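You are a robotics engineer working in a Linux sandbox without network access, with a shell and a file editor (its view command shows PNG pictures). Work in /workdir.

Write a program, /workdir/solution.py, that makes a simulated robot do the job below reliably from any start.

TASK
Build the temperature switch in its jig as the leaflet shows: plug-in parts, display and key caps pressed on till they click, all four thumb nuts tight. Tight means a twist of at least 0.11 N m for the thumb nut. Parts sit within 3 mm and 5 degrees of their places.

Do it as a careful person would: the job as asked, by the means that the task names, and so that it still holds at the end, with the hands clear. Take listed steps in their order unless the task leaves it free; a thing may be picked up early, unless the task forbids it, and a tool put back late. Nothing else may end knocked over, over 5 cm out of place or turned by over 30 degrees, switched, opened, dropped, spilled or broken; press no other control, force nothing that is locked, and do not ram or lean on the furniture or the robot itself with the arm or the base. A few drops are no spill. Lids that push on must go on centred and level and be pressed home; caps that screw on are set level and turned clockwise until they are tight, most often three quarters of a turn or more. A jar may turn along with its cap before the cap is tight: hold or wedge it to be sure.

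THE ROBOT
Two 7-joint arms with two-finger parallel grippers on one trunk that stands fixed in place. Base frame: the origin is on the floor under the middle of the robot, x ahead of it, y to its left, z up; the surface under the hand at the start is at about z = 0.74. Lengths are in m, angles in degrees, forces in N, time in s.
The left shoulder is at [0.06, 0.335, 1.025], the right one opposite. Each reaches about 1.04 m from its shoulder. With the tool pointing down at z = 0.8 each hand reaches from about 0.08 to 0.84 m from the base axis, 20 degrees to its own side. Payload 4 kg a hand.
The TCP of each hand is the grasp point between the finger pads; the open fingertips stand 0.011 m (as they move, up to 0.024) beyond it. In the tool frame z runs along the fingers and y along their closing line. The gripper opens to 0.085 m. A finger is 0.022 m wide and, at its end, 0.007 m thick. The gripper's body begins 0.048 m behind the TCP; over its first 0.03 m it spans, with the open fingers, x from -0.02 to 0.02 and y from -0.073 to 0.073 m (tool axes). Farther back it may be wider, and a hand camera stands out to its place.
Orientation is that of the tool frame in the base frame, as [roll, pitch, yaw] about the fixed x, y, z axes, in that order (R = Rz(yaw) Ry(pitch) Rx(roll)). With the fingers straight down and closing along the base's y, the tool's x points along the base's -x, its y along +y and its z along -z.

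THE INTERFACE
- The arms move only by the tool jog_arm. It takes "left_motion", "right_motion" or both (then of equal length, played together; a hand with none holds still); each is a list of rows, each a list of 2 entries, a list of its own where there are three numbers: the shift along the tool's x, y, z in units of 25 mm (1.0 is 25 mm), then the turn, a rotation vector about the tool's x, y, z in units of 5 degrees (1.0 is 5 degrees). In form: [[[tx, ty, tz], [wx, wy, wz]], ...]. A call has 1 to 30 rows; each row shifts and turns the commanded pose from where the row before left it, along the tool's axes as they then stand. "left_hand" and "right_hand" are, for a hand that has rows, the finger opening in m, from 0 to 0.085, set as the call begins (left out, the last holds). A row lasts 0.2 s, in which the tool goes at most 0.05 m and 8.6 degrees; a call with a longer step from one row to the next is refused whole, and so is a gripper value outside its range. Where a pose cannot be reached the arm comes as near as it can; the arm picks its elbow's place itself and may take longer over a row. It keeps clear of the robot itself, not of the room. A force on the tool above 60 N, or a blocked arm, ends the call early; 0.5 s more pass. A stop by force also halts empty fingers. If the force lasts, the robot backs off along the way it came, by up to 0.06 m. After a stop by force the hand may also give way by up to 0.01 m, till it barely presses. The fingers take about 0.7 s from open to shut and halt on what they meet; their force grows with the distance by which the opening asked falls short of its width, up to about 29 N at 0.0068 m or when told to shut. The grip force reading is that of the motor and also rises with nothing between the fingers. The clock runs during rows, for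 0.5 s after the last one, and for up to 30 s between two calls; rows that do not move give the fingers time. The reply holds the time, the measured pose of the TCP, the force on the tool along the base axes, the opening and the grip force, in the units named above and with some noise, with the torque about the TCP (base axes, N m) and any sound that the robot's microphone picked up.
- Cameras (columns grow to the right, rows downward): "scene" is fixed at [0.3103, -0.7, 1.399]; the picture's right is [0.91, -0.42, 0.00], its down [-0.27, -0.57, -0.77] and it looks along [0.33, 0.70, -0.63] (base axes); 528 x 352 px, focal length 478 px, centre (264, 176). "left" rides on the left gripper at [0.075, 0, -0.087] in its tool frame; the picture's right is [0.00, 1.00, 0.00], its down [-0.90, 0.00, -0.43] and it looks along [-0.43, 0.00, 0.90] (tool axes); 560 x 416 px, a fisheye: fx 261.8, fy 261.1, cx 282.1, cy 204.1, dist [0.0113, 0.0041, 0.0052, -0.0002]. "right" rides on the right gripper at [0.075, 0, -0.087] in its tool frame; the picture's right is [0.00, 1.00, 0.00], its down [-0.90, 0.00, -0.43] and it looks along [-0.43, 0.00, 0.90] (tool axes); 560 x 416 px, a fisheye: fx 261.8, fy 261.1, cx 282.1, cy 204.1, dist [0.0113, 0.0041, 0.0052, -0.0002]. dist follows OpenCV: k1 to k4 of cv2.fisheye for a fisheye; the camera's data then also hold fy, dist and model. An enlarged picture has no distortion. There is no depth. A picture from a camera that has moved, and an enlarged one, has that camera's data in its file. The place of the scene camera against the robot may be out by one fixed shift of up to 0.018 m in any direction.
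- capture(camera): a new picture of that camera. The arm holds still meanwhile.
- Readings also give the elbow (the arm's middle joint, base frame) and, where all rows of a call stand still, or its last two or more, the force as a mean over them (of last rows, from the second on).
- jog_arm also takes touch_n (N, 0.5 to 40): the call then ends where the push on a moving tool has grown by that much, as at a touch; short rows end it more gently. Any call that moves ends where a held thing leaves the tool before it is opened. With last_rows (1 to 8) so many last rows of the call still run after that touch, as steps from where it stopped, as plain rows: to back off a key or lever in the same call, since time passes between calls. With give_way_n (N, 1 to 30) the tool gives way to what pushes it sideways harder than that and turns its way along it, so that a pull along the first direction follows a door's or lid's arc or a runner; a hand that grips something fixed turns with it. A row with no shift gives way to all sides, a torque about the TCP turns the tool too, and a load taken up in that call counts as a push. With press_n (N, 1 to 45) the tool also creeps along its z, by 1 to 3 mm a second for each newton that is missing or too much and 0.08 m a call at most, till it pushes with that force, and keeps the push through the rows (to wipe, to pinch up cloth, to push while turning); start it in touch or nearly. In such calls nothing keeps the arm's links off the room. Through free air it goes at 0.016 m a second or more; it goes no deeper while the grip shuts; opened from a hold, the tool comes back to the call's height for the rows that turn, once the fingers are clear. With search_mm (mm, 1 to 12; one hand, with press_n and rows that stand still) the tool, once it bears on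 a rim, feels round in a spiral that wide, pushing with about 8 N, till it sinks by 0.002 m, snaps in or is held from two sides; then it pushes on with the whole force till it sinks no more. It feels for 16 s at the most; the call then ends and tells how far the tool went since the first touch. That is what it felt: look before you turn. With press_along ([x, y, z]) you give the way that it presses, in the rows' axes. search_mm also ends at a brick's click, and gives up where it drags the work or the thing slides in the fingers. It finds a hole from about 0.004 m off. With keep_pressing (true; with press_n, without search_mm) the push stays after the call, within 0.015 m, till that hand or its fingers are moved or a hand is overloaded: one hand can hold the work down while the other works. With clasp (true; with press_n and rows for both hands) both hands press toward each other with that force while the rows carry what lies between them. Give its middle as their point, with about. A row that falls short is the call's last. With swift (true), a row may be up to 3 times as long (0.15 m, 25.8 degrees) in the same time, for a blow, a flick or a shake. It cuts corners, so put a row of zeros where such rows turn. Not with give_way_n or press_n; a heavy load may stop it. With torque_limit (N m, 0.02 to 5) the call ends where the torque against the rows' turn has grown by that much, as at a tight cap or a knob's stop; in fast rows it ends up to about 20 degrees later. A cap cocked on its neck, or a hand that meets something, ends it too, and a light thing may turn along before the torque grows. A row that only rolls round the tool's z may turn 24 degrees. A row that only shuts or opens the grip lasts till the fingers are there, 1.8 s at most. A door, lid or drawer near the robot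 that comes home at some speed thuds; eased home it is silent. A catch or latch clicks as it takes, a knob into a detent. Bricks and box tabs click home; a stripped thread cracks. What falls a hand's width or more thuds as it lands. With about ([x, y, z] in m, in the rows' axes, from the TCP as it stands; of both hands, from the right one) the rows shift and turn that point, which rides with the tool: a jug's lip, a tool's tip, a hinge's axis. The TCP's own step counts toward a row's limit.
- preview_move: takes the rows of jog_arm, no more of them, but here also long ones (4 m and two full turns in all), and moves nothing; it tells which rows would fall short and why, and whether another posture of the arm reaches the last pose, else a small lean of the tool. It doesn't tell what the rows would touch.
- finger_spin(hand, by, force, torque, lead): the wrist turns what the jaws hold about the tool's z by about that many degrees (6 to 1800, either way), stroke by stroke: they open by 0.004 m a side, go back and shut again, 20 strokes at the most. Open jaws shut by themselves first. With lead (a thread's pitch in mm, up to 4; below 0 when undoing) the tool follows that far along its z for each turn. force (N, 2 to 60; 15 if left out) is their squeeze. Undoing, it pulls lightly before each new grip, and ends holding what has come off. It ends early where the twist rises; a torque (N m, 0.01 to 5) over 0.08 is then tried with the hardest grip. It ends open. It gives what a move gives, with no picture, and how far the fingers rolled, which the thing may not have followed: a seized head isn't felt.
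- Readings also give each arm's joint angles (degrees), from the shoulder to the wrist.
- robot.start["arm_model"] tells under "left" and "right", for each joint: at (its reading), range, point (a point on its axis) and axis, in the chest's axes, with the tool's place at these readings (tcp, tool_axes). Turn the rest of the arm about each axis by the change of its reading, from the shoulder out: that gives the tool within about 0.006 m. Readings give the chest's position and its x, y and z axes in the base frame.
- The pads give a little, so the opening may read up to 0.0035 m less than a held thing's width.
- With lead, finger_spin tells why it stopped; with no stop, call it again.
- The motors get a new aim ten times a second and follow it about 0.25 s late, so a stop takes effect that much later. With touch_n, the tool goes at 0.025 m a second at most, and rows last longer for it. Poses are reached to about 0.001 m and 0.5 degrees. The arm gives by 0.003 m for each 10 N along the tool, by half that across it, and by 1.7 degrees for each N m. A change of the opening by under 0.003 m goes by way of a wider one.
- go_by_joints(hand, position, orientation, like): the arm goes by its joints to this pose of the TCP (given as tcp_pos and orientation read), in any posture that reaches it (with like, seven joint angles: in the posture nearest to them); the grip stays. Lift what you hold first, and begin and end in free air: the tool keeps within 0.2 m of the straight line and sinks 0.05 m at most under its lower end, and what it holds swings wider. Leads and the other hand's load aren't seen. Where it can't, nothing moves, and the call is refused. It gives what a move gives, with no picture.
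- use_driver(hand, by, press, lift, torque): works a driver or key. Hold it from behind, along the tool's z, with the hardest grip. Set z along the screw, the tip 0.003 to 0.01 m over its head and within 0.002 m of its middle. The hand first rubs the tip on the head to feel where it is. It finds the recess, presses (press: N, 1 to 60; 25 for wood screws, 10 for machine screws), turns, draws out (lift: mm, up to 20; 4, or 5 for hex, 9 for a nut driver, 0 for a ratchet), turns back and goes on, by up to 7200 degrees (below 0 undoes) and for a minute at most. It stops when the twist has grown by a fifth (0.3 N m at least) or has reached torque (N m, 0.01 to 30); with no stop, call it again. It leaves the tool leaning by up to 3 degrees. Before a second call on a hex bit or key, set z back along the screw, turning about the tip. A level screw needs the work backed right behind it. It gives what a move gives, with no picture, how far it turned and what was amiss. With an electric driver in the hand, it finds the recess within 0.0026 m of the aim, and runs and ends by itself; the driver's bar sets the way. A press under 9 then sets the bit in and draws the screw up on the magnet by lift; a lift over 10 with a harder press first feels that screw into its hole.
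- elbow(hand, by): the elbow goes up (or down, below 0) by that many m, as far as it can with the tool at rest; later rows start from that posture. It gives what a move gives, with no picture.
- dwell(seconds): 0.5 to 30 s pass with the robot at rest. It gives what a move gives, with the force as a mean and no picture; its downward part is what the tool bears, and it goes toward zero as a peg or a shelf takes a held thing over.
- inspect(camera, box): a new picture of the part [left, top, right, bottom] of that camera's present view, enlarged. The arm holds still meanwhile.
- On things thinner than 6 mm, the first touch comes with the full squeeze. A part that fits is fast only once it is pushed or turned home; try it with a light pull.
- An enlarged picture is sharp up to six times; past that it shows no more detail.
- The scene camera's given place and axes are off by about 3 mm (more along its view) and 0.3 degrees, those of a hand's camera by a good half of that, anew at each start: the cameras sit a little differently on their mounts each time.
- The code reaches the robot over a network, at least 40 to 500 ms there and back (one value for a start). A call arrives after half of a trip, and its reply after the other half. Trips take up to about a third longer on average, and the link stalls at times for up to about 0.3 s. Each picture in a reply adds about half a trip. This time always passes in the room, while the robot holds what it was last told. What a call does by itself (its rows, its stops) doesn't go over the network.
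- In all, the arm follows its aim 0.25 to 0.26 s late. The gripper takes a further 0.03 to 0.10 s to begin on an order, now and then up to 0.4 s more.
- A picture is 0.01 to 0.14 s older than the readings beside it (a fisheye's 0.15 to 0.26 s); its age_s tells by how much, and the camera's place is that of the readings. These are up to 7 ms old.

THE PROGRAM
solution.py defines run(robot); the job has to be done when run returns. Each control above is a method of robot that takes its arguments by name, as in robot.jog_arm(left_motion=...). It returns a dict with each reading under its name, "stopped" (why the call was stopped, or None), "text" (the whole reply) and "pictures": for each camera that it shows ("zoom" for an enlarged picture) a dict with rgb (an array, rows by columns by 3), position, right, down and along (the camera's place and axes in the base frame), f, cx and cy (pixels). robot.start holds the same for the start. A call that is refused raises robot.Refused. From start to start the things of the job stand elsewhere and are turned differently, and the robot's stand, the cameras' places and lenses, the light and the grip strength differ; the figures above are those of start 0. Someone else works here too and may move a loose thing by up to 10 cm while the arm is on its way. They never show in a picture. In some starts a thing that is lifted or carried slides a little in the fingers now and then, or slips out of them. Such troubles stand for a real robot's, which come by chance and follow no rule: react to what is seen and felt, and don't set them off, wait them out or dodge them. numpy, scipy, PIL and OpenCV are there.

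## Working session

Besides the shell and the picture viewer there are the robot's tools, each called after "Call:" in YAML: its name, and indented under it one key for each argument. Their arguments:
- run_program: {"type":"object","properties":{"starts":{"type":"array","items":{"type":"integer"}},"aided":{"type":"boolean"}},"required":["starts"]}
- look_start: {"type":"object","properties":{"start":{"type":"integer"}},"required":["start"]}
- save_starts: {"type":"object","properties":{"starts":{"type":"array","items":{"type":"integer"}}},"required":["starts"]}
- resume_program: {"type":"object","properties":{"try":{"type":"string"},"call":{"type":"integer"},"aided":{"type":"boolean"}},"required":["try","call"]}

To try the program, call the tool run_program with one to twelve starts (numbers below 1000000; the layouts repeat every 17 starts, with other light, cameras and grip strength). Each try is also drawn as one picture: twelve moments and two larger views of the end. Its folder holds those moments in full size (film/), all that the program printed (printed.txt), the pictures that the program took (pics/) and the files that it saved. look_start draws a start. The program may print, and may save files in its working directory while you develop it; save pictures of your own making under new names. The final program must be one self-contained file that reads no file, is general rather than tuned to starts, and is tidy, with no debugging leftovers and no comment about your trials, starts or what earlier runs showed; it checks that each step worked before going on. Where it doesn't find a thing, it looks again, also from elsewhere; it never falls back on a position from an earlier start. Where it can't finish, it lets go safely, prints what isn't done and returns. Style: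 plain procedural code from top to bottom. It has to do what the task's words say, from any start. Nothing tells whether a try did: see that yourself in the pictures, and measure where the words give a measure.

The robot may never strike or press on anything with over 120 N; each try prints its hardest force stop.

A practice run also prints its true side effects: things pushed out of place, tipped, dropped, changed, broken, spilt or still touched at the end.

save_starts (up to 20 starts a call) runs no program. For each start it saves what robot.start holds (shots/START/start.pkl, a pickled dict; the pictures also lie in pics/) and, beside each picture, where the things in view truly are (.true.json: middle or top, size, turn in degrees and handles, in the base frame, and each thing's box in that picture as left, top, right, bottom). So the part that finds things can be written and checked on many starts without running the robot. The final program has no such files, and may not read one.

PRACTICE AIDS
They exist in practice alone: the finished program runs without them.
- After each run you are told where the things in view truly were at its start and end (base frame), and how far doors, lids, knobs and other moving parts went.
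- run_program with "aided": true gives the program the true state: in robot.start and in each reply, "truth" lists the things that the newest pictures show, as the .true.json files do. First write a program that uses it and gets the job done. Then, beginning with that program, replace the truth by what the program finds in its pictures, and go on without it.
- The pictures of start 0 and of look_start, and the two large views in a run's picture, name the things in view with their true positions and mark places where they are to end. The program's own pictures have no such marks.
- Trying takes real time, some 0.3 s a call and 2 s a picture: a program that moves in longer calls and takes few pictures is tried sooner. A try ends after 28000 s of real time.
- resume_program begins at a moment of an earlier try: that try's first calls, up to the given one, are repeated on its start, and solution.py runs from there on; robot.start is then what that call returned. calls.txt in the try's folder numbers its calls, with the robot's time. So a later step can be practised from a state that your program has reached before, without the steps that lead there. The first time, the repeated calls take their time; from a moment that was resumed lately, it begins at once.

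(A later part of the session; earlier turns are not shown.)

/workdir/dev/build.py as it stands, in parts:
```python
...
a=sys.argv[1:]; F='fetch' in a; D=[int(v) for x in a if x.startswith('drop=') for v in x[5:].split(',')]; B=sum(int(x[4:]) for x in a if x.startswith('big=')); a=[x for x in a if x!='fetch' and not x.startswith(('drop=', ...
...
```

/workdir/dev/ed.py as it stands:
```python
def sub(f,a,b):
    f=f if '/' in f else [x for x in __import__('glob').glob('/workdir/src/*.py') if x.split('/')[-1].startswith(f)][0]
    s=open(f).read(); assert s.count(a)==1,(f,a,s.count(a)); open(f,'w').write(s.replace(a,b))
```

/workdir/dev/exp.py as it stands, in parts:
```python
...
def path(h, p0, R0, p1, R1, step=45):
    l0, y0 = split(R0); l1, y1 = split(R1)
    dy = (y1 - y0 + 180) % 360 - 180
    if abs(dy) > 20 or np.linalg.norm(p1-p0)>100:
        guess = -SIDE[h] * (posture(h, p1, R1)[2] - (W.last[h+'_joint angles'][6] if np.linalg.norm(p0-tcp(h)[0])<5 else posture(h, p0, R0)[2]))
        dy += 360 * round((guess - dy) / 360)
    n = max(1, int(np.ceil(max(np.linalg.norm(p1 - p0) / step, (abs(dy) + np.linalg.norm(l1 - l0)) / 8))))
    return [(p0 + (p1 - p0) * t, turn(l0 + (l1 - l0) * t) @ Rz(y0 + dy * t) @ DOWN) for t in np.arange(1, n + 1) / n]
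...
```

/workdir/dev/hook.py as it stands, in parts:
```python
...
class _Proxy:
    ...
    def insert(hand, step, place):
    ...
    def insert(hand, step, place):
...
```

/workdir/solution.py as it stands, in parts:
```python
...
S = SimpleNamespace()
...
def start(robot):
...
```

```bash
cd /workdir; cat src/e_find.py src/f_grasp.py
```

```text
# ---------------------------------------------------------------- finding the parts

FIRST_LOOKS, OTHER_LOOKS = ((-10, -70), (85, 35)), ((-45, 80), (95, -85))


def nearer_hand(place):
    return min(SIDE, key=lambda hand: np.linalg.norm(place - shoulder(hand)) - 50 * (hand == S.working))


def close_views(hand, place, radius, wishes=FIRST_LOOKS):
    """Close pictures of a place from different sides. A wish tells how far the place lies ahead of the camera and beside it."""
    take_turn(hand)
    side, views, last = SIDE[hand], [], np.array([1e3, 1e3])
    offsets = np.array(list(product(range(-60, 200, 10), range(-130, 200, 10))))
    poses = np.array([pointing_down([place[0] - beside, place[1] + side * (75 - ahead), S.mat + 112], 90 * side) for ahead, beside in offsets])
    barred = ~reachable(hand, poses) | (map_at(S.wall_distance, poses[:, :3, 3]) < 86)
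    for wish in wishes:
        cost = (np.linalg.norm(offsets - wish, axis=1) + 2 * np.maximum(0, offsets[:, 0] - 100)
                + 3 * np.maximum(0, 110 - np.linalg.norm(offsets - last, axis=1)) + 1e3 * barred)
        last = offsets[np.argmin(cost)]
        travel(hand, poses[np.argmin(cost)], width=85, rest=4)
        views.append(look(hand, place, radius))
    return views


def levelled(part, views, pose):
    """A part that stands nearly upright on a known level stands exactly so."""
    if part.reversible and tilt_of(pose) > 90:
        pose = nudge(part, pose, np.array([0, 0, 0, 180, 0, 0]))
    if tilt_of(pose) > (2 if part.large else 6):
        return pose
    pose = fit(part, views, placed(pose[:3, 3], turn(swing(pose[:3, 2], Z)) @ pose), LEVEL, (0.8, 0.4, 0.3))
    for level in (S.mat, S.mat - MAT_THICKNESS):
        if abs(pose[2, 3] - level) < 2:
            pose = fit(part, views, shift(Z * (level - pose[2, 3])) @ pose, FLAT, (0.8, 0.4, 0.3))
    return pose


def askew(part, pose):
    """Poses round this one, for a part that leans on something."""
    angles = np.array([0, -1, 1, -2, 2]) * (5 if part.large else 13)
    middle = middle_of(part, pose)
    return [shift(middle + Z * rise) @ turn([a, b, c]) @ shift(-middle) @ pose
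            for a, b, c, rise in product(angles, angles, angles[:3] / 2, (0, -4, 4))]


def tumbled(part, views, place, levels):
    """Poses of a large part that is rolled and pitched in any way. Its long edges tell its heading even so."""
    ranked = [pose for _, pose in search(part, views, resting_poses(part, place, levels[::2], False), 30)]
    headings = ranked[0], next(pose for pose in ranked if abs(pose[:3, 0] @ ranked[0][:3, 0]) < 0.98)
    attitudes = [placed(0 * Z, heading) @ turn(Y * pitch) @ turn(X * roll)
                 for heading, pitch, roll in product(headings, range(-42, 43, 6), range(0, 360, 10))]
    return [shift(place[:2], level + extent(part, attitude[2, :3]) / 2) @ attitude @ shift(-Z * part.size[2] / 2)
            for attitude, level in product(attitudes, levels[::2])]


def identify(names, views, place, levels):
    """The part and pose that explain the pictures best, with the share of its edges that they show."""
    results = []
    for name in names:
        part = MODELS[name]
        earlier = S.assembly_views if on_jig(place) and not part.large else ()
        for lying in (False, True):
            if not (lying and part.large):
                guesses = resting_poses(part, place, np.add.outer(levels, part.raised).ravel(), lying)
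            elif name != 'jig' and max(result[1] for result in results) < 0.62:
                guesses = tumbled(part, views, place, levels)
            else:
                continue
            best = best_fit(part, views, guesses, 30 if part.large else 14, FREE, earlier)
            for _ in range(2):
                if 0.3 < best[1] < 0.62:
                    best = max(best, best_fit(part, views, askew(part, best[2]), 8, FREE, earlier), key=lambda result: result[0])
            results.append((best[0] + 4 * (tilt_of(best[2]) < 10), best[1], name, best[2]))
    return max(results, key=lambda result: result[0])[1:]


def is_loose(part, pose, share):
    """Whether the match is good enough. On the assembly a small part has to rest on something, and to show edges that are new,
    unless the table has just been searched for it."""
    middle = middle_of(part, pose)
    if not on_jig(pose[:3, 3]):
        return share > 0.47
    if any(np.linalg.norm(middle_of(other, place) - middle) < 6 for other, place in S.built if other.large == part.large):
        return False
    if part.large:
        return share > 0.5
    low, high = (map_at(spread(obstacle_heights(), disc(int(part.size.max() / 2))), middle) for spread in (cv2.erode, cv2.dilate))
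    before = share_seen(part, S.assembly_views, fit(part, S.assembly_views, pose, (0.5, 0.5, 0.5, 1, 1, 1), (0.8, 0.4)))
    return low - 3 < middle[2] - extent(part, pose[2, :3]) / 2 < high + 8 and share > max(0.55, before + (0.1 if S.chart_is_new else 0.29))


def examine(name, place):
    """Looks closely at a place. Gives the pose and pictures of a loose part of this kind that lies there, or None."""
    part, hand = MODELS[name], nearer_hand(place)
    levels = np.unique(map_at(ground_heights(), place + (35 if part.large else 18) * np.array([X, -X, Y, -Y])))
    levels, highest = np.linspace(levels[0], levels[-1], 2 * len(levels) - 1), S.mat + 20
    if on_jig(place, 5):
        highest = S.jig[2, 3] + STUD_TOP
        levels = np.arange(S.mat, highest + 2, 3)
    place, radius = np.array([*place[:2], min(place[2], highest)]), part.size.max() / 2 + 22
    rivals = [other for other, rival in MODELS.items()
              if rival.colour == part.colour and rival.large == part.large and (other == name or part.large or not on_jig(place))]
    views = close_views(hand, place, radius)
    share, found, pose = identify(rivals, views, place, levels)
    if share > 0.3 and (share < 0.6 or found == name and 30 < tilt_of(pose) < 150):
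        views += close_views(hand, place, radius, OTHER_LOOKS)
        share, found, pose = identify(rivals, views, place, levels)
    if found != name or not is_loose(part, pose, share):
        return None
    return SimpleNamespace(name=name, pose=levelled(part, views, pose), views=views)


def candidates(name, near, any_colour):
    part = MODELS[name]
    least, most = (0.45, 2) if part.large else (0.12, 4)
    blobs = [blob for blob in S.blobs if least < blob.area / part.area < most and (blob.colour == part.colour or any_colour)
             and not on_jig(blob.place, -4) and map_at(S.wall_distance, blob.place) > part.size[1] / 2 - 15]

    def doubt(blob):
        printed = any(other.area > 8 * blob.area + 4000 and encloses(other.points, blob.place, 3) for other in S.blobs)
        return (max(abs(np.log(blob.area / part.area)), 0.3) + (blob.colour != part.colour) + printed
                - 2 * min(likeness(part, blob), 0.7) + np.linalg.norm(blob.place - near) / 3000)

    return [blob.place for blob in sorted(blobs, key=doubt)]


def changes_on_assembly():
    """The places on and round the assembly that look changed from two sides since it was last checked, the clearest first."""
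    if not S.assembly_views:
        return []
    views = close_views(S.assembly_views[0].hand, S.jig[:3, 3] + 20 * Z, 80)
    corner, change = S.jig[:3, 3] - [85, 85, 0], np.ones((170, 170, 14))
    for level, (before, now) in product(range(14), zip(S.assembly_views, views)):
        (old, old_inside), (new, new_inside) = (from_above(view, corner + 4 * level * Z, (170, 170), 1) for view in (before, now))
        difference = np.linalg.norm(new - old - np.median(new - old, axis=(0, 1)), axis=2)
        change[..., level] *= cv2.GaussianBlur(np.minimum(difference, 0.5) * old_inside * new_inside, (0, 0), 3) ** 0.5
    places, (x, y) = [], np.indices((170, 170))
    while len(places) < 3 and change.max() > 0.1:
        peak, labels = np.unravel_index(np.argmax(change), change.shape), ndimage.label(change > 0.7 * change.max())[0]
        places.append(corner + np.argwhere(labels == labels[peak]).mean(0) * [1, 1, 4])
        change[np.hypot(x - peak[0], y - peak[1]) < 28] = 0
    return places


def likely_places(name, near, hint):
    """Where a loose part may lie: at the hint or on the chart, then on the assembly, then on new charts made from other places."""
    if hint is None:
        yield from candidates(name, near, False)[:8 if S.chart_is_new else 2]
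    elif on_jig(hint) and not MODELS[name].large:
        yield from sorted(changes_on_assembly(), key=lambda place: np.linalg.norm((place - hint)[:2]) > 45) + [hint]
    else:
        yield hint
        yield from changes_on_assembly()
    for again, offset in enumerate(((0, 0), (-50, 60), (40, -50), (-40, -25), (45, 35))):
        chart(overview(offset))
        yield from candidates(name, near, again > 1)[:8]
        yield from changes_on_assembly()


def find(name, near, hint=None):
    return next(filter(None, (examine(name, place) for place in likely_places(name, near, hint))), None)


def feel_height(hand, point):
    """Touches a level surface with the shut fingers, which tells its height better than the pictures do."""
    goal = pointing_down(point + Z * tip_length(0), 90 * SIDE[hand])
    travel(hand, shift(Z * 7) @ goal, width=0, rest=2)
    move(hand, shift(-Z * 7) @ goal, step=1, touch_n=3)
    return tool(hand)[2, 3] - tip_length(0)


def set_up():
    """Charts the table, finds the jig and uses it to correct the places of both hands' cameras."""
    table = overview()
    chart(table)
    jig = find('jig', np.array([600, 0, S.mat]))
    if jig is None:
        return False
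    views, place = list(jig.views), jig.pose[:3, 3] + 15 * Z
    for hand in sorted(SIDE, key=lambda h: h != S.working):
        side = SIDE[hand]
        if hand != views[0].hand:
            views += close_views(hand, place, 85)
        for yaw, lean, seen_at in ((140, 12, (40, -40 * side, 105)), (180, -27, (70, 0, 130)), (255, 0, (65, 0, 100))):
            pose = shift(place) @ turn(X * lean * side) @ pointing_down(0 * Z, yaw * side) @ shift(-np.array(seen_at))
            travel(hand, drawn_in(hand, pose), rest=4)
            views.append(look(hand, place, 85))
    upright = placed(jig.pose[:3, 3], turn(swing(jig.pose[:3, 2], Z)) @ jig.pose)
    upright[2, 3] = feel_height(S.working, upright[:3, 3])
    S.jig = S.hosts['studs'] = fit(MODELS['jig'], views, upright, FLAT, (5, 4, 3, 2, 1.2, 0.8, 0.5, 0.4, 0.3), calibrate=True)
    S.mat = S.jig[2, 3] - BASE_OVER_MAT
    chart(table)
    S.assembly_views = close_views(S.working, S.jig[:3, 3] + 20 * Z, 80)
    return True


# ---------------------------------------------------------------- choosing grasps

def obstacle_maps(in_detail=False):
    """Heights that the hand must stay over, and wider ones that it should. Unless in detail, the assembly is one block."""
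    heights = obstacle_heights()
    if not in_detail:
        heights = painted(heights, carry(S.jig, corners_of(MODELS['cover'])), S.jig[2, 3] + STUD_TOP)
    return heights + 0.5, cv2.dilate(heights, disc(3)), np.maximum(cv2.dilate(heights, disc(8)), (S.wall_distance < 15) * (S.mat + 130))


def crowding(poses, gap, maps):
    """A cost for each pose at which the hand cuts into the maps, while it is open by gap or as it shuts."""
    wide, narrow = (np.einsum('nij,pj->npi', poses[:, :3, :3], hand_points(width)) + poses[:, None, :3, 3] for width in (gap, gap - 7))
    shutting, hard, near, far = (np.clip(map_at(heights, points) - points[..., 2], 0, 1).sum(1)
                                 for heights, points in zip((maps[0], *maps), (narrow, wide, wide, wide)))
    return 12 * np.maximum(shutting, hard) + 0.4 * near + 0.06 * far


def strain(hand, poses, hang=35):
    """How near the arm comes to its limits at these poses and over them."""
    high = np.array([above(pose, hang) for pose in poses])
    reach, _, roll = posture(hand, high)
    return (1e3 * ~(reachable(hand, poses) & reachable(hand, high))
            + np.maximum(0, reach - 695) / 6 + abs(roll) / 100 + np.maximum(0, abs(roll) - 120) / 8)


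def upright_grips(part):
    """The poses in the tool frame that a part may have when it is fitted, each with the width gripped."""
    grips = [(x, part.size[1], part.tips) for x in ((0, -14, 14, -28, 28) if part.large else (0,))]
    if part.socket:
        grips += [(x, part.socket[0], part.size[2] + 0.5) for x in part.socket[2]]
    return [(DOWN @ turn(Z * spin) @ shift(-x, 0, -tips - tip_length(width)), width) for x, width, tips in grips for spin in (0, 180)]


def fitting_strain(hand, part, place):
    """The strain of fitting the part at its place, for each of its upright grips."""
    return np.array([strain(hand, (place @ inverse(held))[None], held[2, 3] - 3)[0] for held, _ in upright_grips(part)])


def direct_grasps(part, pose, place, maps):
    """Grasps square to the part from which the same hand can fit it. A board that lies flat is taken by its socket."""
    if tilt_of(pose) > (60 if part.large else 3):
        return []
    spun = [pose @ turn(Z * spin) for spin in (range(0, 360, 15) if part.round else (0, 180) if part.either_way else (0,))]
    at_place, grasps = {hand: fitting_strain(hand, part, place) for hand in SIDE}, []
    for k, (held, width) in enumerate(upright_grips(part)):
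        poses = np.array(spun) @ inverse(held)
        crowded = crowding(poses, width + 8, maps) + 8 * (width != part.size[1]) + abs(held[0, 3])
        for hand in SIDE:
            costs = crowded + strain(hand, poses, held[2, 3] - 3) + at_place[hand][k] + 3 * (hand != S.working)
            grasps += [SimpleNamespace(cost=cost, hand=hand, pose=option, reach=held, held=held, width=width, gap=width + 8, rest=None)
                       for cost, option in zip(costs, spun)]
    return grasps


def grip_frames(part, pose):
    """Frames in the part with Y along a line that the fingers can close on and Z as nearly up as its faces allow."""
    up, axes = pose[2, :3], [*np.eye(3), *-np.eye(3)]
    if part.round and abs(up[2]) < 0.7:
        closings, ups = [axis * sign for axis in (unit(np.cross(up, Z)), Z) for sign in (1, -1)], [unit(up * [1, 1, 0])]
    else:
        closings = [turn(Z * spin)[:3, 1] for spin in range(0, 360, 15)] if part.round else axes
        ups = [axis for axis in axes if axis @ up >= (0.45 if part.large else abs(up).max())]
    frames = []
    for up, closing in product(ups, closings):
        if abs(closing @ up) < 0.1 and extent(part, closing) < 70:
            frames.append(np.eye(4))
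            frames[-1][:3, :3] = np.column_stack([np.cross(closing, up), closing, up])
    return frames


def ways_to_rest(part, pose, frame):
    """Orientations in which a part gripped in this frame can be let go, each with a cost for how far from upright it ends.
    A part that is tipped over far enough falls the rest of the way. A large one is tipped about its length,
    but goes end over end if it lies on its face."""
    if part.large and frame[2, 2] < -0.9:
        balanced = 90 + np.degrees(np.arctan2(part.size[2], part.size[0]))
        flips = [(turn(Y * way * (balanced + beyond)) @ inverse(frame), 17 - beyond / 4) for way, beyond in product((1, -1), (15, 30))]
        return flips + [(inverse(frame), 130)]
    axis, across, angles = (X, 1, (50, 60, 75)) if part.large else (Y, 0, (70, 80, 90))
    topples = np.degrees(np.arctan2(extent(part, frame[:3, 2]), extent(part, frame[:3, across])))
    rests = []
    for tip_over in (0,) if tilt_of(pose) < 35 + 10 * (not part.large) else (0, *angles, *np.negative(angles)):
        short = (90 - abs(tip_over)) % 90
        upright = (turn(axis * 90 * np.sign(tip_over)) @ inverse(frame))[2, 2]
        if short < 0.62 * topples:
            rests.append((turn(axis * tip_over) @ inverse(frame), 150 * (1 - (abs(upright) if part.reversible else upright)) + 12 * short / topples))
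    return rests


def fetching_grasps(part, pose, maps):
    """Leaning grasps that bring a part nearer, stand it up or take it out of a tight spot, to be set down again.
    A tall part may be met askew, since the fingers square it as they shut."""
    options, middle, frames = [], Z * part.size[2] / 2, grip_frames(part, pose)
    pace = 3 if len(frames) > 4 or part.large else 1.5
    for frame in frames:
        length, width, height = (extent(part, axis) for axis in frame[:3, :3].T)
        width = max(width, part.socket[1] if part.socket else 0)
        along, up = np.arange(0.5 - length / 2, length / 2), np.arange(0.5 - height / 2, height / 2)
        on_curve = part.round and frame[2, 1] ** 2 < 0.5
        contact = np.outer(np.arange(0.5, part.size[2]) - middle[2], frame[2, :3]) if on_curve else np.array(list(product(along, [0], up)))
        in_base = pose @ shift(middle) @ frame
        floor = in_base[2, 3] - extent(part, pose[2, :3]) / 2
        rests, profile = ways_to_rest(part, pose, frame), hand_points(width)
        ups = np.array([rest[2, :3] for rest, _ in rests])
        feet = np.array([extent(part, up) / 2 for up in ups])
        upturned = part.large and frame[2, 2] < -0.9
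        tall = height > 30 and not upturned
        rolls = (0, -8, 8, -14, 14, -20, 20, -25, 25) if tall else (0,)
        pitches = (0, -8, 8, -16, 16) + (() if tall else (-24, 24, -32, 32, -40, 40, -45, 45, -50, 50))
        asides = range(-48, 49, 8) if upturned else range(-32, 33, 16) if part.socket else (0,) if part.large else np.arange(-12, 12.1, pace)
        for pitch, roll, aside in product(pitches, rolls, asides):
            gap = min(85, width + 9 + 0.6 * abs(roll))
            tips, squared = (turn(Y * pitch) @ turn(X * angle) @ DOWN @ shift(X * aside) for angle in (roll, 0))
            corners = np.array([(11 * i, (gap / 2 + 7) * j, 0) for i, j in SQUARE])
            spare = carry(in_base @ tips, corners)[:, 2].min() - (floor + 1.3 if height > 3 else floor - 3.5)
            deepest = min(spare / -(in_base @ tips)[2, 2], 7, 20.5 - height / 2)
            for depth in deepest - np.arange(0, 11 - 2 * pace, pace):
                on_pad = carry(inverse(tips @ shift(Z * depth)), contact)
                hold = np.sum((abs(on_pad[:, 0]) < 10.5) & (on_pad[:, 2] < -0.3)) ** (1 if on_curve else 0.5)
                if hold < 2.5 or np.any((abs(on_pad[:, 0]) < 20) & (on_pad[:, 2] < -36)):
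                    continue
                reaching, gripping = (frame @ grip @ shift(Z * (depth - tip_length(width))) for grip in (tips, squared))
                drops = np.maximum(0, 1 - (carry(gripping, profile) @ ups.T).min(0) - feet)
                for (rest, cost), drop in zip(rests, drops):
                    if drop < (14 if part.large else 5):
                        cost += 45 + 3 * max(0, 7 - hold) + 0.6 * max(0, 13 - hold) + 2.5 * drop + abs(pitch) / 8 + abs(roll) / 3 + abs(aside) / 4
                        cost += 100 * max(0, 0.5 + rest[2, :3] @ gripping[:3, 2]) + upturned * (60 - rest[2, :3] @ gripping[:3, 3]) / 2
                        options.append(SimpleNamespace(cost=cost, pose=pose, reach=inverse(shift(middle) @ reaching),
                                                       held=inverse(shift(middle) @ gripping), width=width, gap=gap, rest=rest))
    grasps = []
    for gap, hand in product({option.gap for option in options}, SIDE):
        group = [option for option in options if option.gap == gap]
        poses = np.array([pose @ inverse(option.reach) for option in group])
        costs = np.array([option.cost for option in group]) + strain(hand, poses) + 3 * (hand != S.working)
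        best = np.argsort(costs)[:2500]
        for k, cost in zip(best, costs[best] + crowding(poses[best], gap, maps)):
            grasps.append(SimpleNamespace(**{**vars(group[k]), 'hand': hand, 'cost': cost}))
    return grasps


def choose_grasp(part, pose, place, failed):
    """The best grasp that is unlike those that have failed, or None."""
    forget(part, pose)
    maps = obstacle_maps(on_jig(middle_of(part, pose), 30 if part.large else 5))
    remember(part, pose)
    grasps = direct_grasps(part, pose, place, maps)
    if failed or min([grasp.cost for grasp in grasps], default=1e3) > 45:
        grasps += fetching_grasps(part, pose, maps)
    for grasp in grasps:
        goal = grasp.pose @ inverse(grasp.reach)
        for other in failed:
            difference = abs(goal - other)
            grasp.cost += 60 * (difference[:3, :3].max() < 0.2 and difference.max() < 6)
            grasp.cost += 25 * (abs(goal[:3, 1] @ other[:3, 1]) > 0.9 and difference.max() < 30)
    return min([grasp for grasp in grasps if grasp.cost < 1e3], key=lambda grasp: grasp.cost, default=None)


def choose_spot(hand, rest, place):
    """A free spot and a turn at which to set the held part down, with room to fall upright, so that it can be fitted from there."""
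    part, maps = S.held.part, obstacle_maps()
    ground = ground_heights()
    flat = (cv2.dilate(maps[0], disc(2)) < ground + 1) & (cv2.erode(ground, disc(2)) == ground) & (S.wall_distance > 40)
    room = cv2.distanceTransform(flat.astype(np.uint8), cv2.DIST_L2, 5)
    spots = np.array(list(product(range(400, 760, 20), range(-340, 360, 20), [0])), float)
    spots[:, 2] = map_at(ground, spots)
    spots = spots[map_at(room, spots) > 20]
    lift = Z * extent(part, rest[2, :3]) / 2
    turned = [turn(Z * yaw) @ shift(lift) @ rest @ shift(-Z * part.size[2] / 2) for yaw in range(0, 360, 15)]
    poses = np.array([shift(spot) @ pose for spot in spots for pose in turned])
    grid = np.array(list(product(np.linspace(-0.5, 0.5, 7), (-0.5, 0, 0.5), (0.5,)))) * part.size
    foot = min(corners_of(part), key=lambda corner: corner @ rest[2, :3])
    grid = np.vstack([grid, carry(shift(foot) @ turn(swing(Z, rest[2, :3])) @ shift(-foot), grid)])
    free = map_at(room, np.einsum('nij,pj->npi', poses[:, :3, :3], grid) + poses[:, None, :3, 3]).min(1)
    costs = (np.maximum(0, 32 - free) + 1e3 * (free < 4) + 8 * (poses[:, 2, 3] < S.mat - 1 + turned[0][2, 3])
             + np.linalg.norm(poses[:, :2, 3] - place[:2, 3], axis=1) / 40)
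    if not part.round and abs(rest[2, 2]) > 0.9:
        crooked = 1 - poses[:, :3, 0] @ place[:3, 0]
        costs += 4 * crooked if rest[2, 2] > 0 else 200 * crooked + np.maximum(0, 560 - poses[:, 0, 3]) / 4
    if abs(rest[2, 2]) < 0.7:
        way = -unit(Z + rest[2, :3])
        regrips = [poses @ shift(-20 * way) @ turn(swing(Z, way)) @ turn(Z * spin) for spin in (0, 180)]
        costs += np.min([strain(other, regrip) for other, regrip in product(SIDE, regrips)], axis=0) / 5
    fitters = [other for other in SIDE if fitting_strain(other, part, place).min() < 1e3]
    costs += np.min([np.maximum(0, np.linalg.norm(poses[:, :3, 3] - shoulder(other), axis=1) - 700) + 3 * (other != hand)
                     for other in fitters or SIDE], axis=0)
    tools = poses @ inverse(S.held.pose)
    costs += strain(hand, tools, max(35, hang_of(tools[0])))
    best = np.argsort(costs)[:1500]
    points = hand_points(S.held.width + 8)
    rise = max(0, 0.8 - (carry(tools[0], points)[:, 2].min() - spots[0, 2]))
    tools = shift(Z * rise) @ tools[best]
    crowded = sum(crowding(tools @ shift(-Z * back), S.held.width + 8, maps) for back in (0, 12, 24))
    return tools[np.argmin(costs[best] + crowded)], rise
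```

```bash
cd /workdir; cat src/g_work.py; cat dev/build.py
```

```text
# ---------------------------------------------------------------- handling the parts

NUT_TORQUE, NUT_PITCH = 0.15, 0.7


def back_off(hand, by=12):
    clear = S.aim[hand] @ shift(-Z * by)
    move(hand, clear, above(clear), step=20, rest=0)


def let_go(hand, by):
    jog(hand, [STILL] * 2, opening(hand) + by)
    part, S.held = S.held.part, None
    back_off(hand, 32 if part.large else 12)


def holding(hand):
    return S.held is not None and opening(hand) > S.held.width - 4


def pick_up(thing, grasp):
    """Checks from just over the part that it is still there, then grips it. Tells whether it is held."""
    part, hand = MODELS[thing.name], grasp.hand
    take_turn(hand)
    goal = grasp.pose @ inverse(grasp.reach)
    standoff = shift(-Z * (24 if part.size[2] < 30 else 34))
    if not travel(hand, goal @ standoff, width=grasp.gap, rest=3):
        return False
    view = look(hand, middle_of(part, grasp.pose), part.size.max() / 2 + 12)
    pose = fit(part, thing.views + [view], grasp.pose, (1, 1, 0.3, 0, 0, 0 if part.round else 2), (0.8, 0.4, 0.3))
    if share_seen(part, [view], fit(part, [view], pose, (0.5, 0.5, 0.5, 0, 0, 0.5), (1.2, 0.8, 0.4))) < 0.4:
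        return False
    goal = pose @ inverse(grasp.reach)
    move(hand, goal, step=5, touch_n=4)
    if (inverse(tool(hand)) @ goal)[2, 3] > (2.5 if grasp.rest is None else 4):
        return False
    settle(hand, goal, 0.9)
    middle = middle_of(part, inverse(tool(hand)) @ pose) * [1, 0, 1]
    jog(hand, [STILL] * 3, 0)
    if not -3.6 < opening(hand) - grasp.width < 1.5 + max(0, grasp.gap - grasp.width - 9):
        jog(hand, [STILL] * 2, max(grasp.gap, opening(hand) + 6))
        return False
    S.held = SimpleNamespace(part=part, pose=shift(middle - middle_of(part, grasp.held)) @ grasp.held, width=grasp.width)
    forget(part, pose)
    if part.socket and 3 < pose[2, 3] - S.mat < 15 and tilt_of(pose) < 2 and not on_jig(pose[:3, 3]):
        S.left_behind.append(carry(pose, corners_of(part) * [1, 1, 0]))
    S.chart_is_new = False
    if part.large and on_jig(pose[:3, 3]):
        return move(hand, shift(Z * STUD_TOP) @ S.aim[hand], step=5, rest=0, touch_n=12) and holding(hand)
    return move(hand, shift(Z * 6) @ S.aim[hand], step=6, rest=0) and holding(hand)


def measure_in_hand(hand):
    """Updates the held part's pose in the hand from a picture. Tells whether it is seen well enough to be fitted.

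    One picture tells little of a small part's depth, so one that has slid in the fingers has to be gripped anew."""
    part, now = S.held.part, tool(hand)
    pose = now @ S.held.pose
    views = [look(hand, middle_of(part, pose), part.size.max() / 2 + 14)]
    kept = fit(part, views, pose, (1, 0.2, 0.2, 1, 1, 0.5) if part.large else (1, 0.1, 0, 0, 0.3, 0), (1.5, 0.8, 0.4, 0.3))
    rolls = (0, -12, 12, -24, 24) if part.size[2] > 30 else (0,)
    guesses = [nudge(part, pose, np.array([0, 0, -sunk, roll, pitch, 0]))
               for sunk, roll, pitch in product(range(-6, 14), rolls, (0, -2, 2, -5, 5, -9, 9, -15, 15, -25, 25))]
    loose = (3, 2, 9, 20, 20, 2) if part.large else (0.3, 0.1, 9, 0, 5, 0)
    slid = max([fit(part, views, guess, loose) for _, guess in search(part, views, guesses, 3 if part.large else 0.5)[:6]],
               key=lambda option: share_seen(part, views, option))
    before, after = (onto_level(views[0], carry(option, corners_of(part)), pose[2, 3]) for option in (pose, slid))
    has_slid = np.linalg.norm(after - before, axis=1).max() > 2 and share_seen(part, views, slid) > share_seen(part, views, kept) - 0.05
    found = slid if has_slid else kept
    if share_seen(part, views, found) < 0.4:
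        return False
    S.held.pose = inverse(now) @ found
    return part.large or not has_slid


def set_down(hand, rest, place):
    """Sets the held part down on a free spot, resting as asked. Gives the place where it left the hand."""
    part = S.held.part
    if part.large and tilt_of(rest) < 1 and holding(hand) and travel(hand, drawn_in(hand, above(S.aim[hand])), rest=3):
        measure_in_hand(hand)
    if holding(hand):
        goal, rise = choose_spot(hand, rest, place)
        if travel(hand, shift(Z * 14) @ goal) and holding(hand):
            move(hand, shift(-Z * (0 if rise else 6)) @ goal, step=2, touch_n=2)
    pose = tool(hand) @ S.held.pose
    if holding(hand):
        remember(part, pose)
    let_go(hand, 8)
    return middle_of(part, pose)


def slide_away(hand, point):
    """Draws a board that lies too near the assembly away from it, with the shut fingers on its top. Gives its new place."""
    way = 25 * S.jig[:3, :3] @ unit(carry(inverse(S.jig), point) * [0.3, 1, 0])
    feel_height(hand, point + 2 * Z)
    move(hand, shift(way) @ S.aim[hand], step=3, press_n=4)
    back_off(hand)
    return point + way


def insert(hand, step, place):
    """Lowers the held part into its place and presses it home. Tells whether it was heard or felt to go in."""
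    part = S.held.part

    def height():
        return (tool(hand) @ S.held.pose)[2, 3] - place[2, 3]

    def goal(lift):
        return shift(Z * lift) @ place @ inverse(S.held.pose)

    def home():
        return S.clicked if step.clicks else holding(hand) and height() < step.rests + (0.2 if step.rests else 1)

    S.clicked = False
    if not travel(hand, goal(step.entry + 14), rest=3):
        return False
    for _ in range(3):
        if not holding(hand) or not measure_in_hand(hand):
            return False
        tips = carry(inverse(S.held.pose), [(x, 0, tip_length(S.held.width)) for x in (-11, 11)])
        if tips[:, 2].min() < part.tips - 1.4 or not reachable(hand, goal(step.entry)):
            return False
        if move(hand, goal(step.entry + 2), step=4, rest=2, touch_n=4):
            settle(hand, goal(step.entry + 2), 0.3)
            move(hand, goal(-3), step=2 if step.entry < 10 else 3.5, touch_n=4)
        if holding(hand) and step.clicks and not home() and height() < step.entry - 2:
            jog(hand, [STILL] * 5, press_n=18)
        if holding(hand) and not home():
            searched = not jog(hand, [STILL] * 4, press_n=18 if step.clicks else 9, search_mm=3)
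            if step.rests and searched and holding(hand) and 'held from two sides' in S.reply['stopped'] and height() < step.entry:
                return True
        if home() or not holding(hand):
            return home()
        move(hand, placed(tool(hand)[:3, 3] + Z * (step.entry + 14 - height()), goal(0)), step=5, rest=3)
    return False


def tighten(hand, place):
    """Spins the nut at this place down its stud, with the fingertips over the key caps. Tells whether the twist rose to a tight one."""
    nut, stops = MODELS['nut'], []
    around = place[:3, 3] + Z * (nut.tips + 0.8 + tip_length(nut.size[0]))
    at_nut = S.held is not None
    take_turn(hand)
    for _ in range(16):
        if not at_nut and not travel(hand, pointing_down(around + Z * 10, 90 * SIDE[hand]), width=nut.size[0] + 8):
            break
        if S.held is None:
            goal = pointing_down(around, lean_and_yaw(tool(hand))[1])
            move(hand, goal, step=4, rest=2, touch_n=4)
            settle(hand, goal, 0.8)
        else:
            jog(hand, [STILL] * 3, press_n=4)
        S.reply = S.robot.finger_spin(hand=hand, by=360, force=20, torque=NUT_TORQUE, lead=NUT_PITCH)
        S.aim[hand], S.held, at_nut = tool(hand), None, not S.reply['stopped']
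        stops += [] if at_nut else [S.reply['stopped']]
        if len(stops) > 2 or any('torque asked' in stop for stop in stops):
            break
    back_off(hand)
    return any('torque asked' in stop for stop in stops)


def place_of(step):
    return S.hosts[step.host] @ step.offset


def shifted(part, views, pose):
    """The pose of a part that stands within a millimetre or so of this one."""
    starts = [pose] + [pose @ shift(0.7 * i, 0.7 * j, 0) for i, j in SQUARE]
    fits = [fit(part, views, start, (0.7, 0.7, 0, 0, 0, 0 if part.round else 0.5), (1, 0.7, 0.4, 0.3)) for start in starts]
    return max(fits, key=lambda option: share_seen(part, views, option))


def check_assembly(hand, step):
    """Measures the assembly anew, since the base and the boards have play. Tells whether the part is seen in its place."""
    part, views = MODELS[step.name], close_views(hand, S.jig[:3, 3] + 20 * Z, 80)
    S.hosts['studs'] = shifted(MODELS['studs'], views, S.jig)
    top = [other for other in LEAFLET[:len(S.built) + 1] if MODELS[other.name].large][-1]
    S.hosts[top.name] = shifted(MODELS[top.name], views, place_of(top))
    seen = share_seen(part, views, shifted(part, views, place_of(step))) > 0.45
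    if not seen:
        closer = close_views(hand, middle_of(part, place_of(step)), part.size.max() / 2 + 15, OTHER_LOOKS)
        seen = max(share_seen(part, [view], shifted(part, [view], place_of(step))) for view in closer) > 0.45
    if seen:
        S.built.append((part, place_of(step)))
        S.assembly_views = views
    return seen


def lies_in_place(step, pose):
    error = inverse(place_of(step)) @ pose
    return np.linalg.norm(error[:2, 3]) < 2 and error[2, 3] < step.rests + 1.8 and tilt_of(error) < 6


def do_step(step):
    """Finds the part, brings it into reach and upright if need be, fits it and checks it. Tells whether it sits."""
    part, hint, failed = MODELS[step.name], None, []
    S.clicked = False
    for _ in range(14):
        place = place_of(step)
        thing = find(step.name, place[:3, 3], hint)
        if thing is None:
            return False
        hint, hand = middle_of(part, thing.pose), S.working
        if not lies_in_place(step, thing.pose) or step.clicks and not S.clicked:
            grasp = choose_grasp(part, thing.pose, place, failed)
            beside_jig = part.socket and abs(thing.pose[2, 2]) > 0.9 and on_jig(hint, 45) and not on_jig(hint, -5)
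            if beside_jig and (grasp is None or grasp.cost > 200):
                hint = slide_away(hand, hint)
                continue
            if grasp is None:
                return False
            hand = grasp.hand
            if not pick_up(thing, grasp):
                failed.append(grasp.pose @ inverse(grasp.reach))
                if S.held is None:
                    back_off(hand)
                else:
                    let_go(hand, 6)
                continue
            if grasp.rest is not None or not insert(hand, step, place):
                hint = set_down(hand, np.eye(4) if grasp.rest is None else grasp.rest, place)
                continue
            hint = middle_of(part, place)
            if step.name != 'nut':
                let_go(hand, 5)
        if (step.name != 'nut' or tighten(hand, place)) and check_assembly(hand, step):
            return True
    return False


def start(robot):
    S.robot, S.reply, S.aim, S.working, S.held, S.clicked = robot, robot.start, {}, None, None, False
    S.aim = {hand: tool(hand) for hand in SIDE}
    S.camera_on_tool = {hand: inverse(tool(hand)) @ stated_camera(robot.start['pictures'][hand]) for hand in SIDE}
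    S.mount, S.cast = {hand: np.eye(4) for hand in SIDE}, {hand: np.zeros(2) for hand in SIDE}
    S.mat, S.wall_distance = 740 + MAT_THICKNESS, np.full(MAP_SHAPE, 1e3, np.float32)
    S.jig, S.hosts, S.built, S.blobs, S.left_behind, S.assembly_views = None, {}, [], [], [], []
    for hand in SIDE:
        park(hand)


def build(to_do):
    """Strikes each step from the list as it is done. In the end each nut is tried again, as the others may have eased it."""
    while to_do and do_step(to_do[0]):
        to_do.pop(0)
    if not to_do:
        to_do += [step for step in LEAFLET if step.name == 'nut' and not tighten(S.working, place_of(step))]


def run(robot):
    to_do = list(LEAFLET)
    start(robot)
    try:
        if set_up():
            build(to_do)
    except robot.Refused as refusal:
        print('A call was refused:', refusal)
    if S.held is not None:
        set_down(S.working, np.eye(4), S.jig)
    park(S.working)
    print('Not done: ' + ', '.join(step.name for step in to_do) if to_do else 'The temperature switch is built.')
"""build.py [final | STOP [RUN STEP]]"""
import sys,glob
core=''.join(open(f).read() for f in sorted(glob.glob('/workdir/src/*.py')))
a=sys.argv[1:]; F='fetch' in a; D=[int(v) for x in a if x.startswith('drop=') for v in x[5:].split(',')]; B=sum(int(x[4:]) for x in a if x.startswith('big=')); a=[x for x in a if x!='fetch' and not x.startswith(('drop=','big='))]
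if a and a[0]=='final': out=core
else:
    out=core+f"\n_STOP={int(a[0]) if a else 99}; _N0=0; _DROP={D}; _BIG={B}; _FETCH={F}; _RESUME={(a[1],int(a[2])) if len(a)>2 else None}\n"+open('/workdir/dev/hook.py').read()
open('/workdir/solution.py','w').write(out); compile(out,'solution.py','exec'); print(len(core.splitlines()),'lines')
```

```bash
cd /workdir; python3 - <<'E'
import sys; sys.path.insert(0,'dev')
from ed import sub
sub('g_',"""def start(robot):
    S.robot, S.reply, S.aim, S.working, S.held, S.clicked = robot, robot.start, {}, None, None, False""","""def start(robot):
    S.robot, S.reply, S.working, S.held, S.clicked = robot, robot.start, None, None, False""")
E
python3 -m pyflakes --version 2>/dev/null; python3 dev/build.py final; python3 - <<'E'
import ast,re,collections
s=open('/workdir/solution.py').read()
t=ast.parse(s)
names=[n.name for n in t.body if isinstance(n,ast.FunctionDef)]
for n in t.body:
    if isinstance(n,ast.Assign):
        names+=[x.id for tg in n.targets for x in ast.walk(tg) if isinstance(x,ast.Name)]
    if isinstance(n,(ast.Import,ast.ImportFrom)): names+=[a.asname or a.name for a in n.names]
use=collections.Counter(x.id for x in ast.walk(t) if isinstance(x,ast.Name) and isinstance(x.ctx,ast.Load))
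print([n for n in names if not use[n]])
print(max(len(l) for l in s.splitlines()))
print([l for l in s.splitlines() if 'print(' in l or 'open(' in l])
E
cat dev/hook.py; python3 dev/build.py 11 035_start1 10; sed -n 320,330p runs/035_start1/calls.txt | cut -c1-150
```

```text
1495 lines
['run']
149
["        print('The', hand, 'arm cannot get out of the way.')", "        print('A call was refused:', refusal)", "    print('Not done: ' + ', '.join(step.name for step in to_do) if to_do else 'The temperature switch is built.')"]


# ======== dev hook
import pickle as _pk, sys as _sys, traceback as _tb, time as _time
np.set_printoptions(precision=2, suppress=True, linewidth=220)
_LOG = open('log.txt', 'w', buffering=1); _CALLS = []
def _say(*a): print(*a, file=_LOG)
def _pp(T):
    if T is None: return 'None'
    return f"{T[:3,3].round(2)} tilt {angle_between(Z,T[:3,2]):.1f} yaw {np.degrees(np.arctan2(T[1,0],T[0,0])):.1f}"
def _tp(T):
    l, y = lean_and_yaw(T); return f"{T[:3,3].round(2)} lean {l[:2].round(1)} yaw {y:.1f}"
class _Proxy:
    def __init__(self, r): self.r = r; self.start = r.start; self.Refused = r.Refused; self.n = _N0; self.truth = []
    def __getattr__(self, name):
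        def f(**k):
            rep = getattr(self.r, name)(**k); self.n += 1
            keep = {a: b for a, b in rep.items() if a not in ('pictures', 'text') and (a != 'truth' or name == 'inspect')}
            if name == 'inspect': keep['pic'] = {a: b for a, b in rep['pictures']['zoom'].items() if a != 'rgb'}; self.truth = rep.get('truth', [])
            _CALLS.append((self.n, name, k, keep))
            if name != 'inspect':
                h = k.get('hand') or ('left' if 'left_motion' in k else 'right'); rows = len(k.get(h + '_motion', []))
                opt = {a: (round(b * 1000, 1) if a.endswith('_hand') else b) for a, b in k.items() if not a.endswith('motion') and a != 'hand'}
                T = shift(np.array(rep[h + '_tcp_pos']) * 1000); T[:3, :3] = Rotation.from_euler('xyz', rep[h + '_orientation'], degrees=True).as_matrix()
                extra = {a: b for a, b in rep.items() if not a.startswith(('left', 'right', 'chest', 'stopped')) and a not in ('text', 't', 'pictures', 'truth', 'stopped', 'arm_model')}
                _say(f"    #{self.n} t{rep['t']:.0f} {h[0]} r{rows} {opt or ''} {_tp(T)} F{rep[h+'_ft_force']} w{rep[h+'_opening']*1000:.1f} j{rep[h+'_joint angles'][5:]}", extra or '', (rep['stopped'] or '').replace('the force on the tool changed by as much as was asked', 'TOUCH').split('; the commanded')[0])
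            else: _say(f"    #{self.n} look")
            return rep
        return f
def _wrap(name, show):
    g = globals()[name]
    def f(*a, **k):
        t = _time.process_time(); r = g(*a, **k)
        try: _say(f"  {name} [{_time.process_time()-t:.1f}s]", show(r, *a, **k))
        except Exception as e: _say('show failed', name, repr(e))
        return r
    globals()[name] = f
def _true(P):
    T = [t for t in S.robot.truth if np.linalg.norm(np.array(t['centre']) * 1000 - P) < 14]
    return ' TRUE ' + str([(t['name'], (np.array(t['centre']) * 1000 - P).round(1).tolist(), t['yaw'], t.get('tilt')) for t in T]) if T else ''
_wrap('identify', lambda r, names, views, place, levels: f"{names} {len(views)}v at {place} -> {r[1]} {r[0]:.2f} {_pp(r[2])}")
_wrap('examine', lambda r, name, *a: f"{name} -> " + (f"{r.name} {_pp(r.pose)}" + _true(middle_of(MODELS[r.name], r.pose)) if r else 'NONE'))
_wrap('choose_grasp', lambda r, *a: f"{r.hand} cost {r.cost:.1f} {'direct' if r.rest is None else 'FETCH up ' + str(r.rest[2,:3])} gap {r.gap:.0f} w {r.width:.1f} {_tp(r.pose @ inverse(r.reach))}" if r else 'NONE')
_wrap('choose_spot', lambda r, *a: f"{_tp(r[0])} rise {r[1]:.1f}")
_wrap('pick_up', lambda r, *a: f"{r} share {_AG[-1]} " + (_pp(S.held.pose) if S.held else ''))
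_wrap('measure_in_hand', lambda r, h: f"{r} {_pp(S.held.pose)} agree {_AG[-1]}" + _true(middle_of(S.held.part, tool(h) @ S.held.pose)))
_wrap('insert', lambda r, h, st, place: f"{r} clicked {S.clicked} err {((tool(h) @ S.held.pose)[:3,3] - place[:3,3])}")
_wrap('changes_on_assembly', lambda r: r)
_wrap('is_loose', lambda r, part, pose, share: f'{r} {share:.2f} last {_AG[-1]}')
_wrap('tighten', lambda r, *a: r)
_wrap('chart', lambda r, v: ' '.join(sorted(f"{b.colour[:3]}{b.area:.0f}({b.place[0]:.0f},{b.place[1]:.0f})" for b in S.blobs if b.colour != 'wood')))
_wrap('check_assembly', lambda r, h, st: f"{st.name} {r} share {max(_AG[-6:])} " + _true(middle_of(MODELS[st.name], place_of(st))) + ' | ' + ' | '.join(f'{k} {(inverse(S.jig) @ v)[:2,3]}' for k, v in S.hosts.items()))
_wrap('set_up', lambda r: f"{_pp(S.jig)} " + str({h: np.hstack([m[:3, 3], rotation_of(m)]).round(2).tolist() for h, m in S.mount.items()}))
_AG = []; _ag = agreement
def agreement(*a):
    r = _ag(*a); _AG.append(round(float(r[0] / r[1]), 2)); return r
_do = do_step
_SEEN = []; _cands = candidates
def candidates(*a): return [b for b in _cands(*a) if all(np.linalg.norm(b[:2] - p[:2]) > 13 for p in _SEEN)]
def _only_fetch(step):
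    part, hint, failed = MODELS[step.name], None, []
    place = S.jig @ {'studs': np.eye(4), 'power board': LEAFLET[0].offset, 'display board': LEAFLET[9].offset, 'cover': np.eye(4)}[step.host] @ step.offset
    for _ in range(6):
        thing = find(step.name, place[:3, 3], hint)
        if thing is None: break
        hint = middle_of(part, thing.pose); grasp = choose_grasp(part, thing.pose, place, failed)
        if grasp is None or grasp.rest is None: _SEEN.append(hint); return True
        if not pick_up(thing, grasp):
            failed.append(grasp.pose @ inverse(grasp.reach))
            back_off(grasp.hand) if S.held is None else let_go(grasp.hand, 6)
        else: hint = set_down(grasp.hand, grasp.rest, place)
    _say('END gave up False'); return True
def do_step(step):
    i = [k for k, s in enumerate(LEAFLET) if s is step][0]
    _say(f"STEP {i} {step.name} call {S.robot.n} t {S.reply['t']}")
    names = {id(m): n for n, m in MODELS.items()}
    state = {k: v for k, v in vars(S).items() if k not in ('robot', 'reply')}; state['built'] = [(names[id(p)], T) for p, T in S.built]
    state['blobs'] = [SimpleNamespace(**{**vars(b), 'view': None}) for b in S.blobs]
    state['assembly_views'] = [SimpleNamespace(**{**vars(v), 'tones': v.tones.astype(np.float16)}) for v in S.assembly_views]; state['wall_distance'] = S.wall_distance.astype(np.float16)
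    import gzip
    _pk.dump((S.robot.n, state), gzip.open(f'state{i}.pkl.gz', 'wb', 1))
    if i >= _STOP or _DROP and _rng and i >= _rng[1] + (8 if _rng[1] < 5 else 10): return False
    r = (_only_fetch if _FETCH else _do)(step); _say(f"END {i} {step.name} {r}"); return r
_run = run
if _FETCH: tighten = lambda *a: True; place_of = lambda s: None
def run(robot):
    robot = _Proxy(robot)
    try:
        if _RESUME:
            import gzip
            n, state = _pk.load(gzip.open(f'/workdir/runs/{_RESUME[0]}/state{_RESUME[1]}.pkl.gz')); vars(S).update(state)
            S.built = [(MODELS[a], T) for a, T in S.built]; S.wall_distance = S.wall_distance.astype(np.float32)
            for v in S.assembly_views: v.tones = v.tones.astype(np.float32)
            S.robot = robot; robot.n = n + 1; S.reply = robot.r.dwell(seconds=0.5)
            if any(abs(S.aim[h] - tool(h)).max() > 5 for h in SIDE):
                S.aim = {h: tool(h) for h in SIDE}; S.working = min(SIDE, key=lambda h: tool(h)[2, 3]); S.blobs = [b for b in S.blobs if b.area < 3000]
            for step in LEAFLET[_RESUME[1]:]:
                if not do_step(step): print('failed', step.name); break
            park(S.working)
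        else: _run(robot)
    except Exception:
        _say(_tb.format_exc()); print('EXC', _tb.format_exc().splitlines()[-1])
    _pk.dump(_CALLS, open('calls.pkl', 'wb'))
if _DROP:
    _ins = insert; _dropped = set(); _rng = []
    def insert(hand, step, place):
        if not _rng: _rng.extend([np.random.default_rng(int(S.robot.start['pictures']['scene']['rgb'].sum()))]); _rng.append(_rng[0].choice(_DROP))
        i = [k for k, s in enumerate(LEAFLET) if s is step][0]
        if i in _dropped or i < _rng[1]: return _ins(hand, step, place)
        _dropped.add(i); off = _rng[0].uniform(-1, 1, 2) * 18
        T = shift(off, 0) @ place @ inverse(S.held.pose)
        travel(hand, above(T, hang_of(T)), rest=0); w = opening(hand)
        if holding(hand): jog(hand, [STILL] * 2, w + 7); jog(hand, [STILL] * 2, 0)
        _say(f"  DROP {step.name} {off} first {_rng[1]}"); return False

if _BIG:
    _ins2 = insert; _count = {}; _rng2 = []
    def insert(hand, step, place):
        if not _rng2: _rng2.append(np.random.default_rng(int(_time.time() * 1000) % 1000000))
        _count[step.name] = _count.get(step.name, 0) + 1
        if not MODELS[step.name].large or _count[step.name] > _BIG: return _ins2(hand, step, place)
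        g = _rng2[0]; here = (tool(hand) @ S.held.pose)[:2, 3] - place[:2, 3]
        off = here * g.uniform(0, 1) if np.linalg.norm(here) > 50 and g.random() < 0.6 else g.uniform(-1, 1, 2) * g.choice([8, 20, 40])
        T = shift(off, 0) @ place @ inverse(S.held.pose)
        travel(hand, above(T, hang_of(T)), rest=0); w = opening(hand)
        if holding(hand): jog(hand, [STILL] * 2, w + 7); jog(hand, [STILL] * 2, 0)
        _say(f"  DROP {step.name} {off}"); return False
1495 lines
320 697.6 s jog_arm
321 701.2 s jog_arm
322 703.0 s jog_arm
323 704.4 s jog_arm
324 705.8 s jog_arm
325 707.2 s jog_arm
326 711.7 s jog_arm
327 715.6 s jog_arm
328 715.9 s inspect
329 718.6 s jog_arm
330 718.9 s inspect
```

Call:
resume_program:
  try: "035_start1"
  call: 325
  aided: true

```text
start 1: the program ran to its end; ended at 994 s after 111 calls; force stops 0; side effects: none; picture: runs/036_start1/film.png
truly, at the start (base frame, m): power board middle [0.58, 0.23, 0.763], turned -90.0 degrees; board pillar middle [0.486, -0.032, 0.762], turned 159.0 degrees; board pillar middle [0.765, 0.074, 0.762], turned -21.0 degrees; board pillar middle [0.593, -0.194, 0.762], turned 88.0 degrees; board pillar middle [0.591, -0.225, 0.762], turned -176.0 degrees; display board middle [0.664, 0.23, 0.765], turned -90.0 degrees; case cover middle [0.756, 0.353, 0.771], turned 15.0 degrees; plug-in relay middle [0.587, 0.419, 0.759], turned 97.0 degrees; blade fuse middle [0.727, 0.201, 0.76], turned 94.0 degrees; buzzer middle [0.667, -0.005, 0.758], turned -75.0 degrees; output connector middle [0.722, 0.127, 0.759], turned 77.0 degrees; display module middle [0.548, -0.047, 0.757], turned -114.0 degrees; key cap middle [0.809, -0.204, 0.746], turned 127.0 degrees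; key cap middle [0.516, 0.217, 0.757], turned 146.0 degrees; key cap middle [0.59, -0.139, 0.757], turned -13.0 degrees; key cap middle [0.716, -0.182, 0.757], turned 54.0 degrees
truly, at the end (base frame, m): power board middle [0.591, 0.072, 0.765], turned -90.0 degrees; board pillar middle [0.611, 0.019, 0.775], turned 176.0 degrees; board pillar middle [0.57, 0.123, 0.775], turned -36.0 degrees; board pillar middle [0.612, 0.123, 0.775], turned -142.0 degrees; board pillar middle [0.57, 0.019, 0.775], turned -162.0 degrees; display board middle [0.59, 0.071, 0.79], turned -90.0 degrees; case cover middle [0.756, 0.353, 0.771], turned 15.0 degrees; plug-in relay middle [0.591, 0.107, 0.772], turned -90.0 degrees; blade fuse middle [0.591, 0.083, 0.773], turned 90.0 degrees; buzzer middle [0.591, 0.061, 0.771], turned -102.0 degrees; output connector middle [0.591, 0.037, 0.772], turned 90.0 degrees; display module middle [0.548, -0.047, 0.757], turned -114.0 degrees; key cap middle [0.809, -0.204, 0.746], turned 127.0 degrees; key cap middle [0.516, 0.217, 0.757], turned 146.0 degrees; key cap middle [0.59, -0.139, 0.757], turned -13.0 degrees; key cap middle [0.579, 0.037, 0.797], turned -11.0 degrees
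failed yellow cap
```

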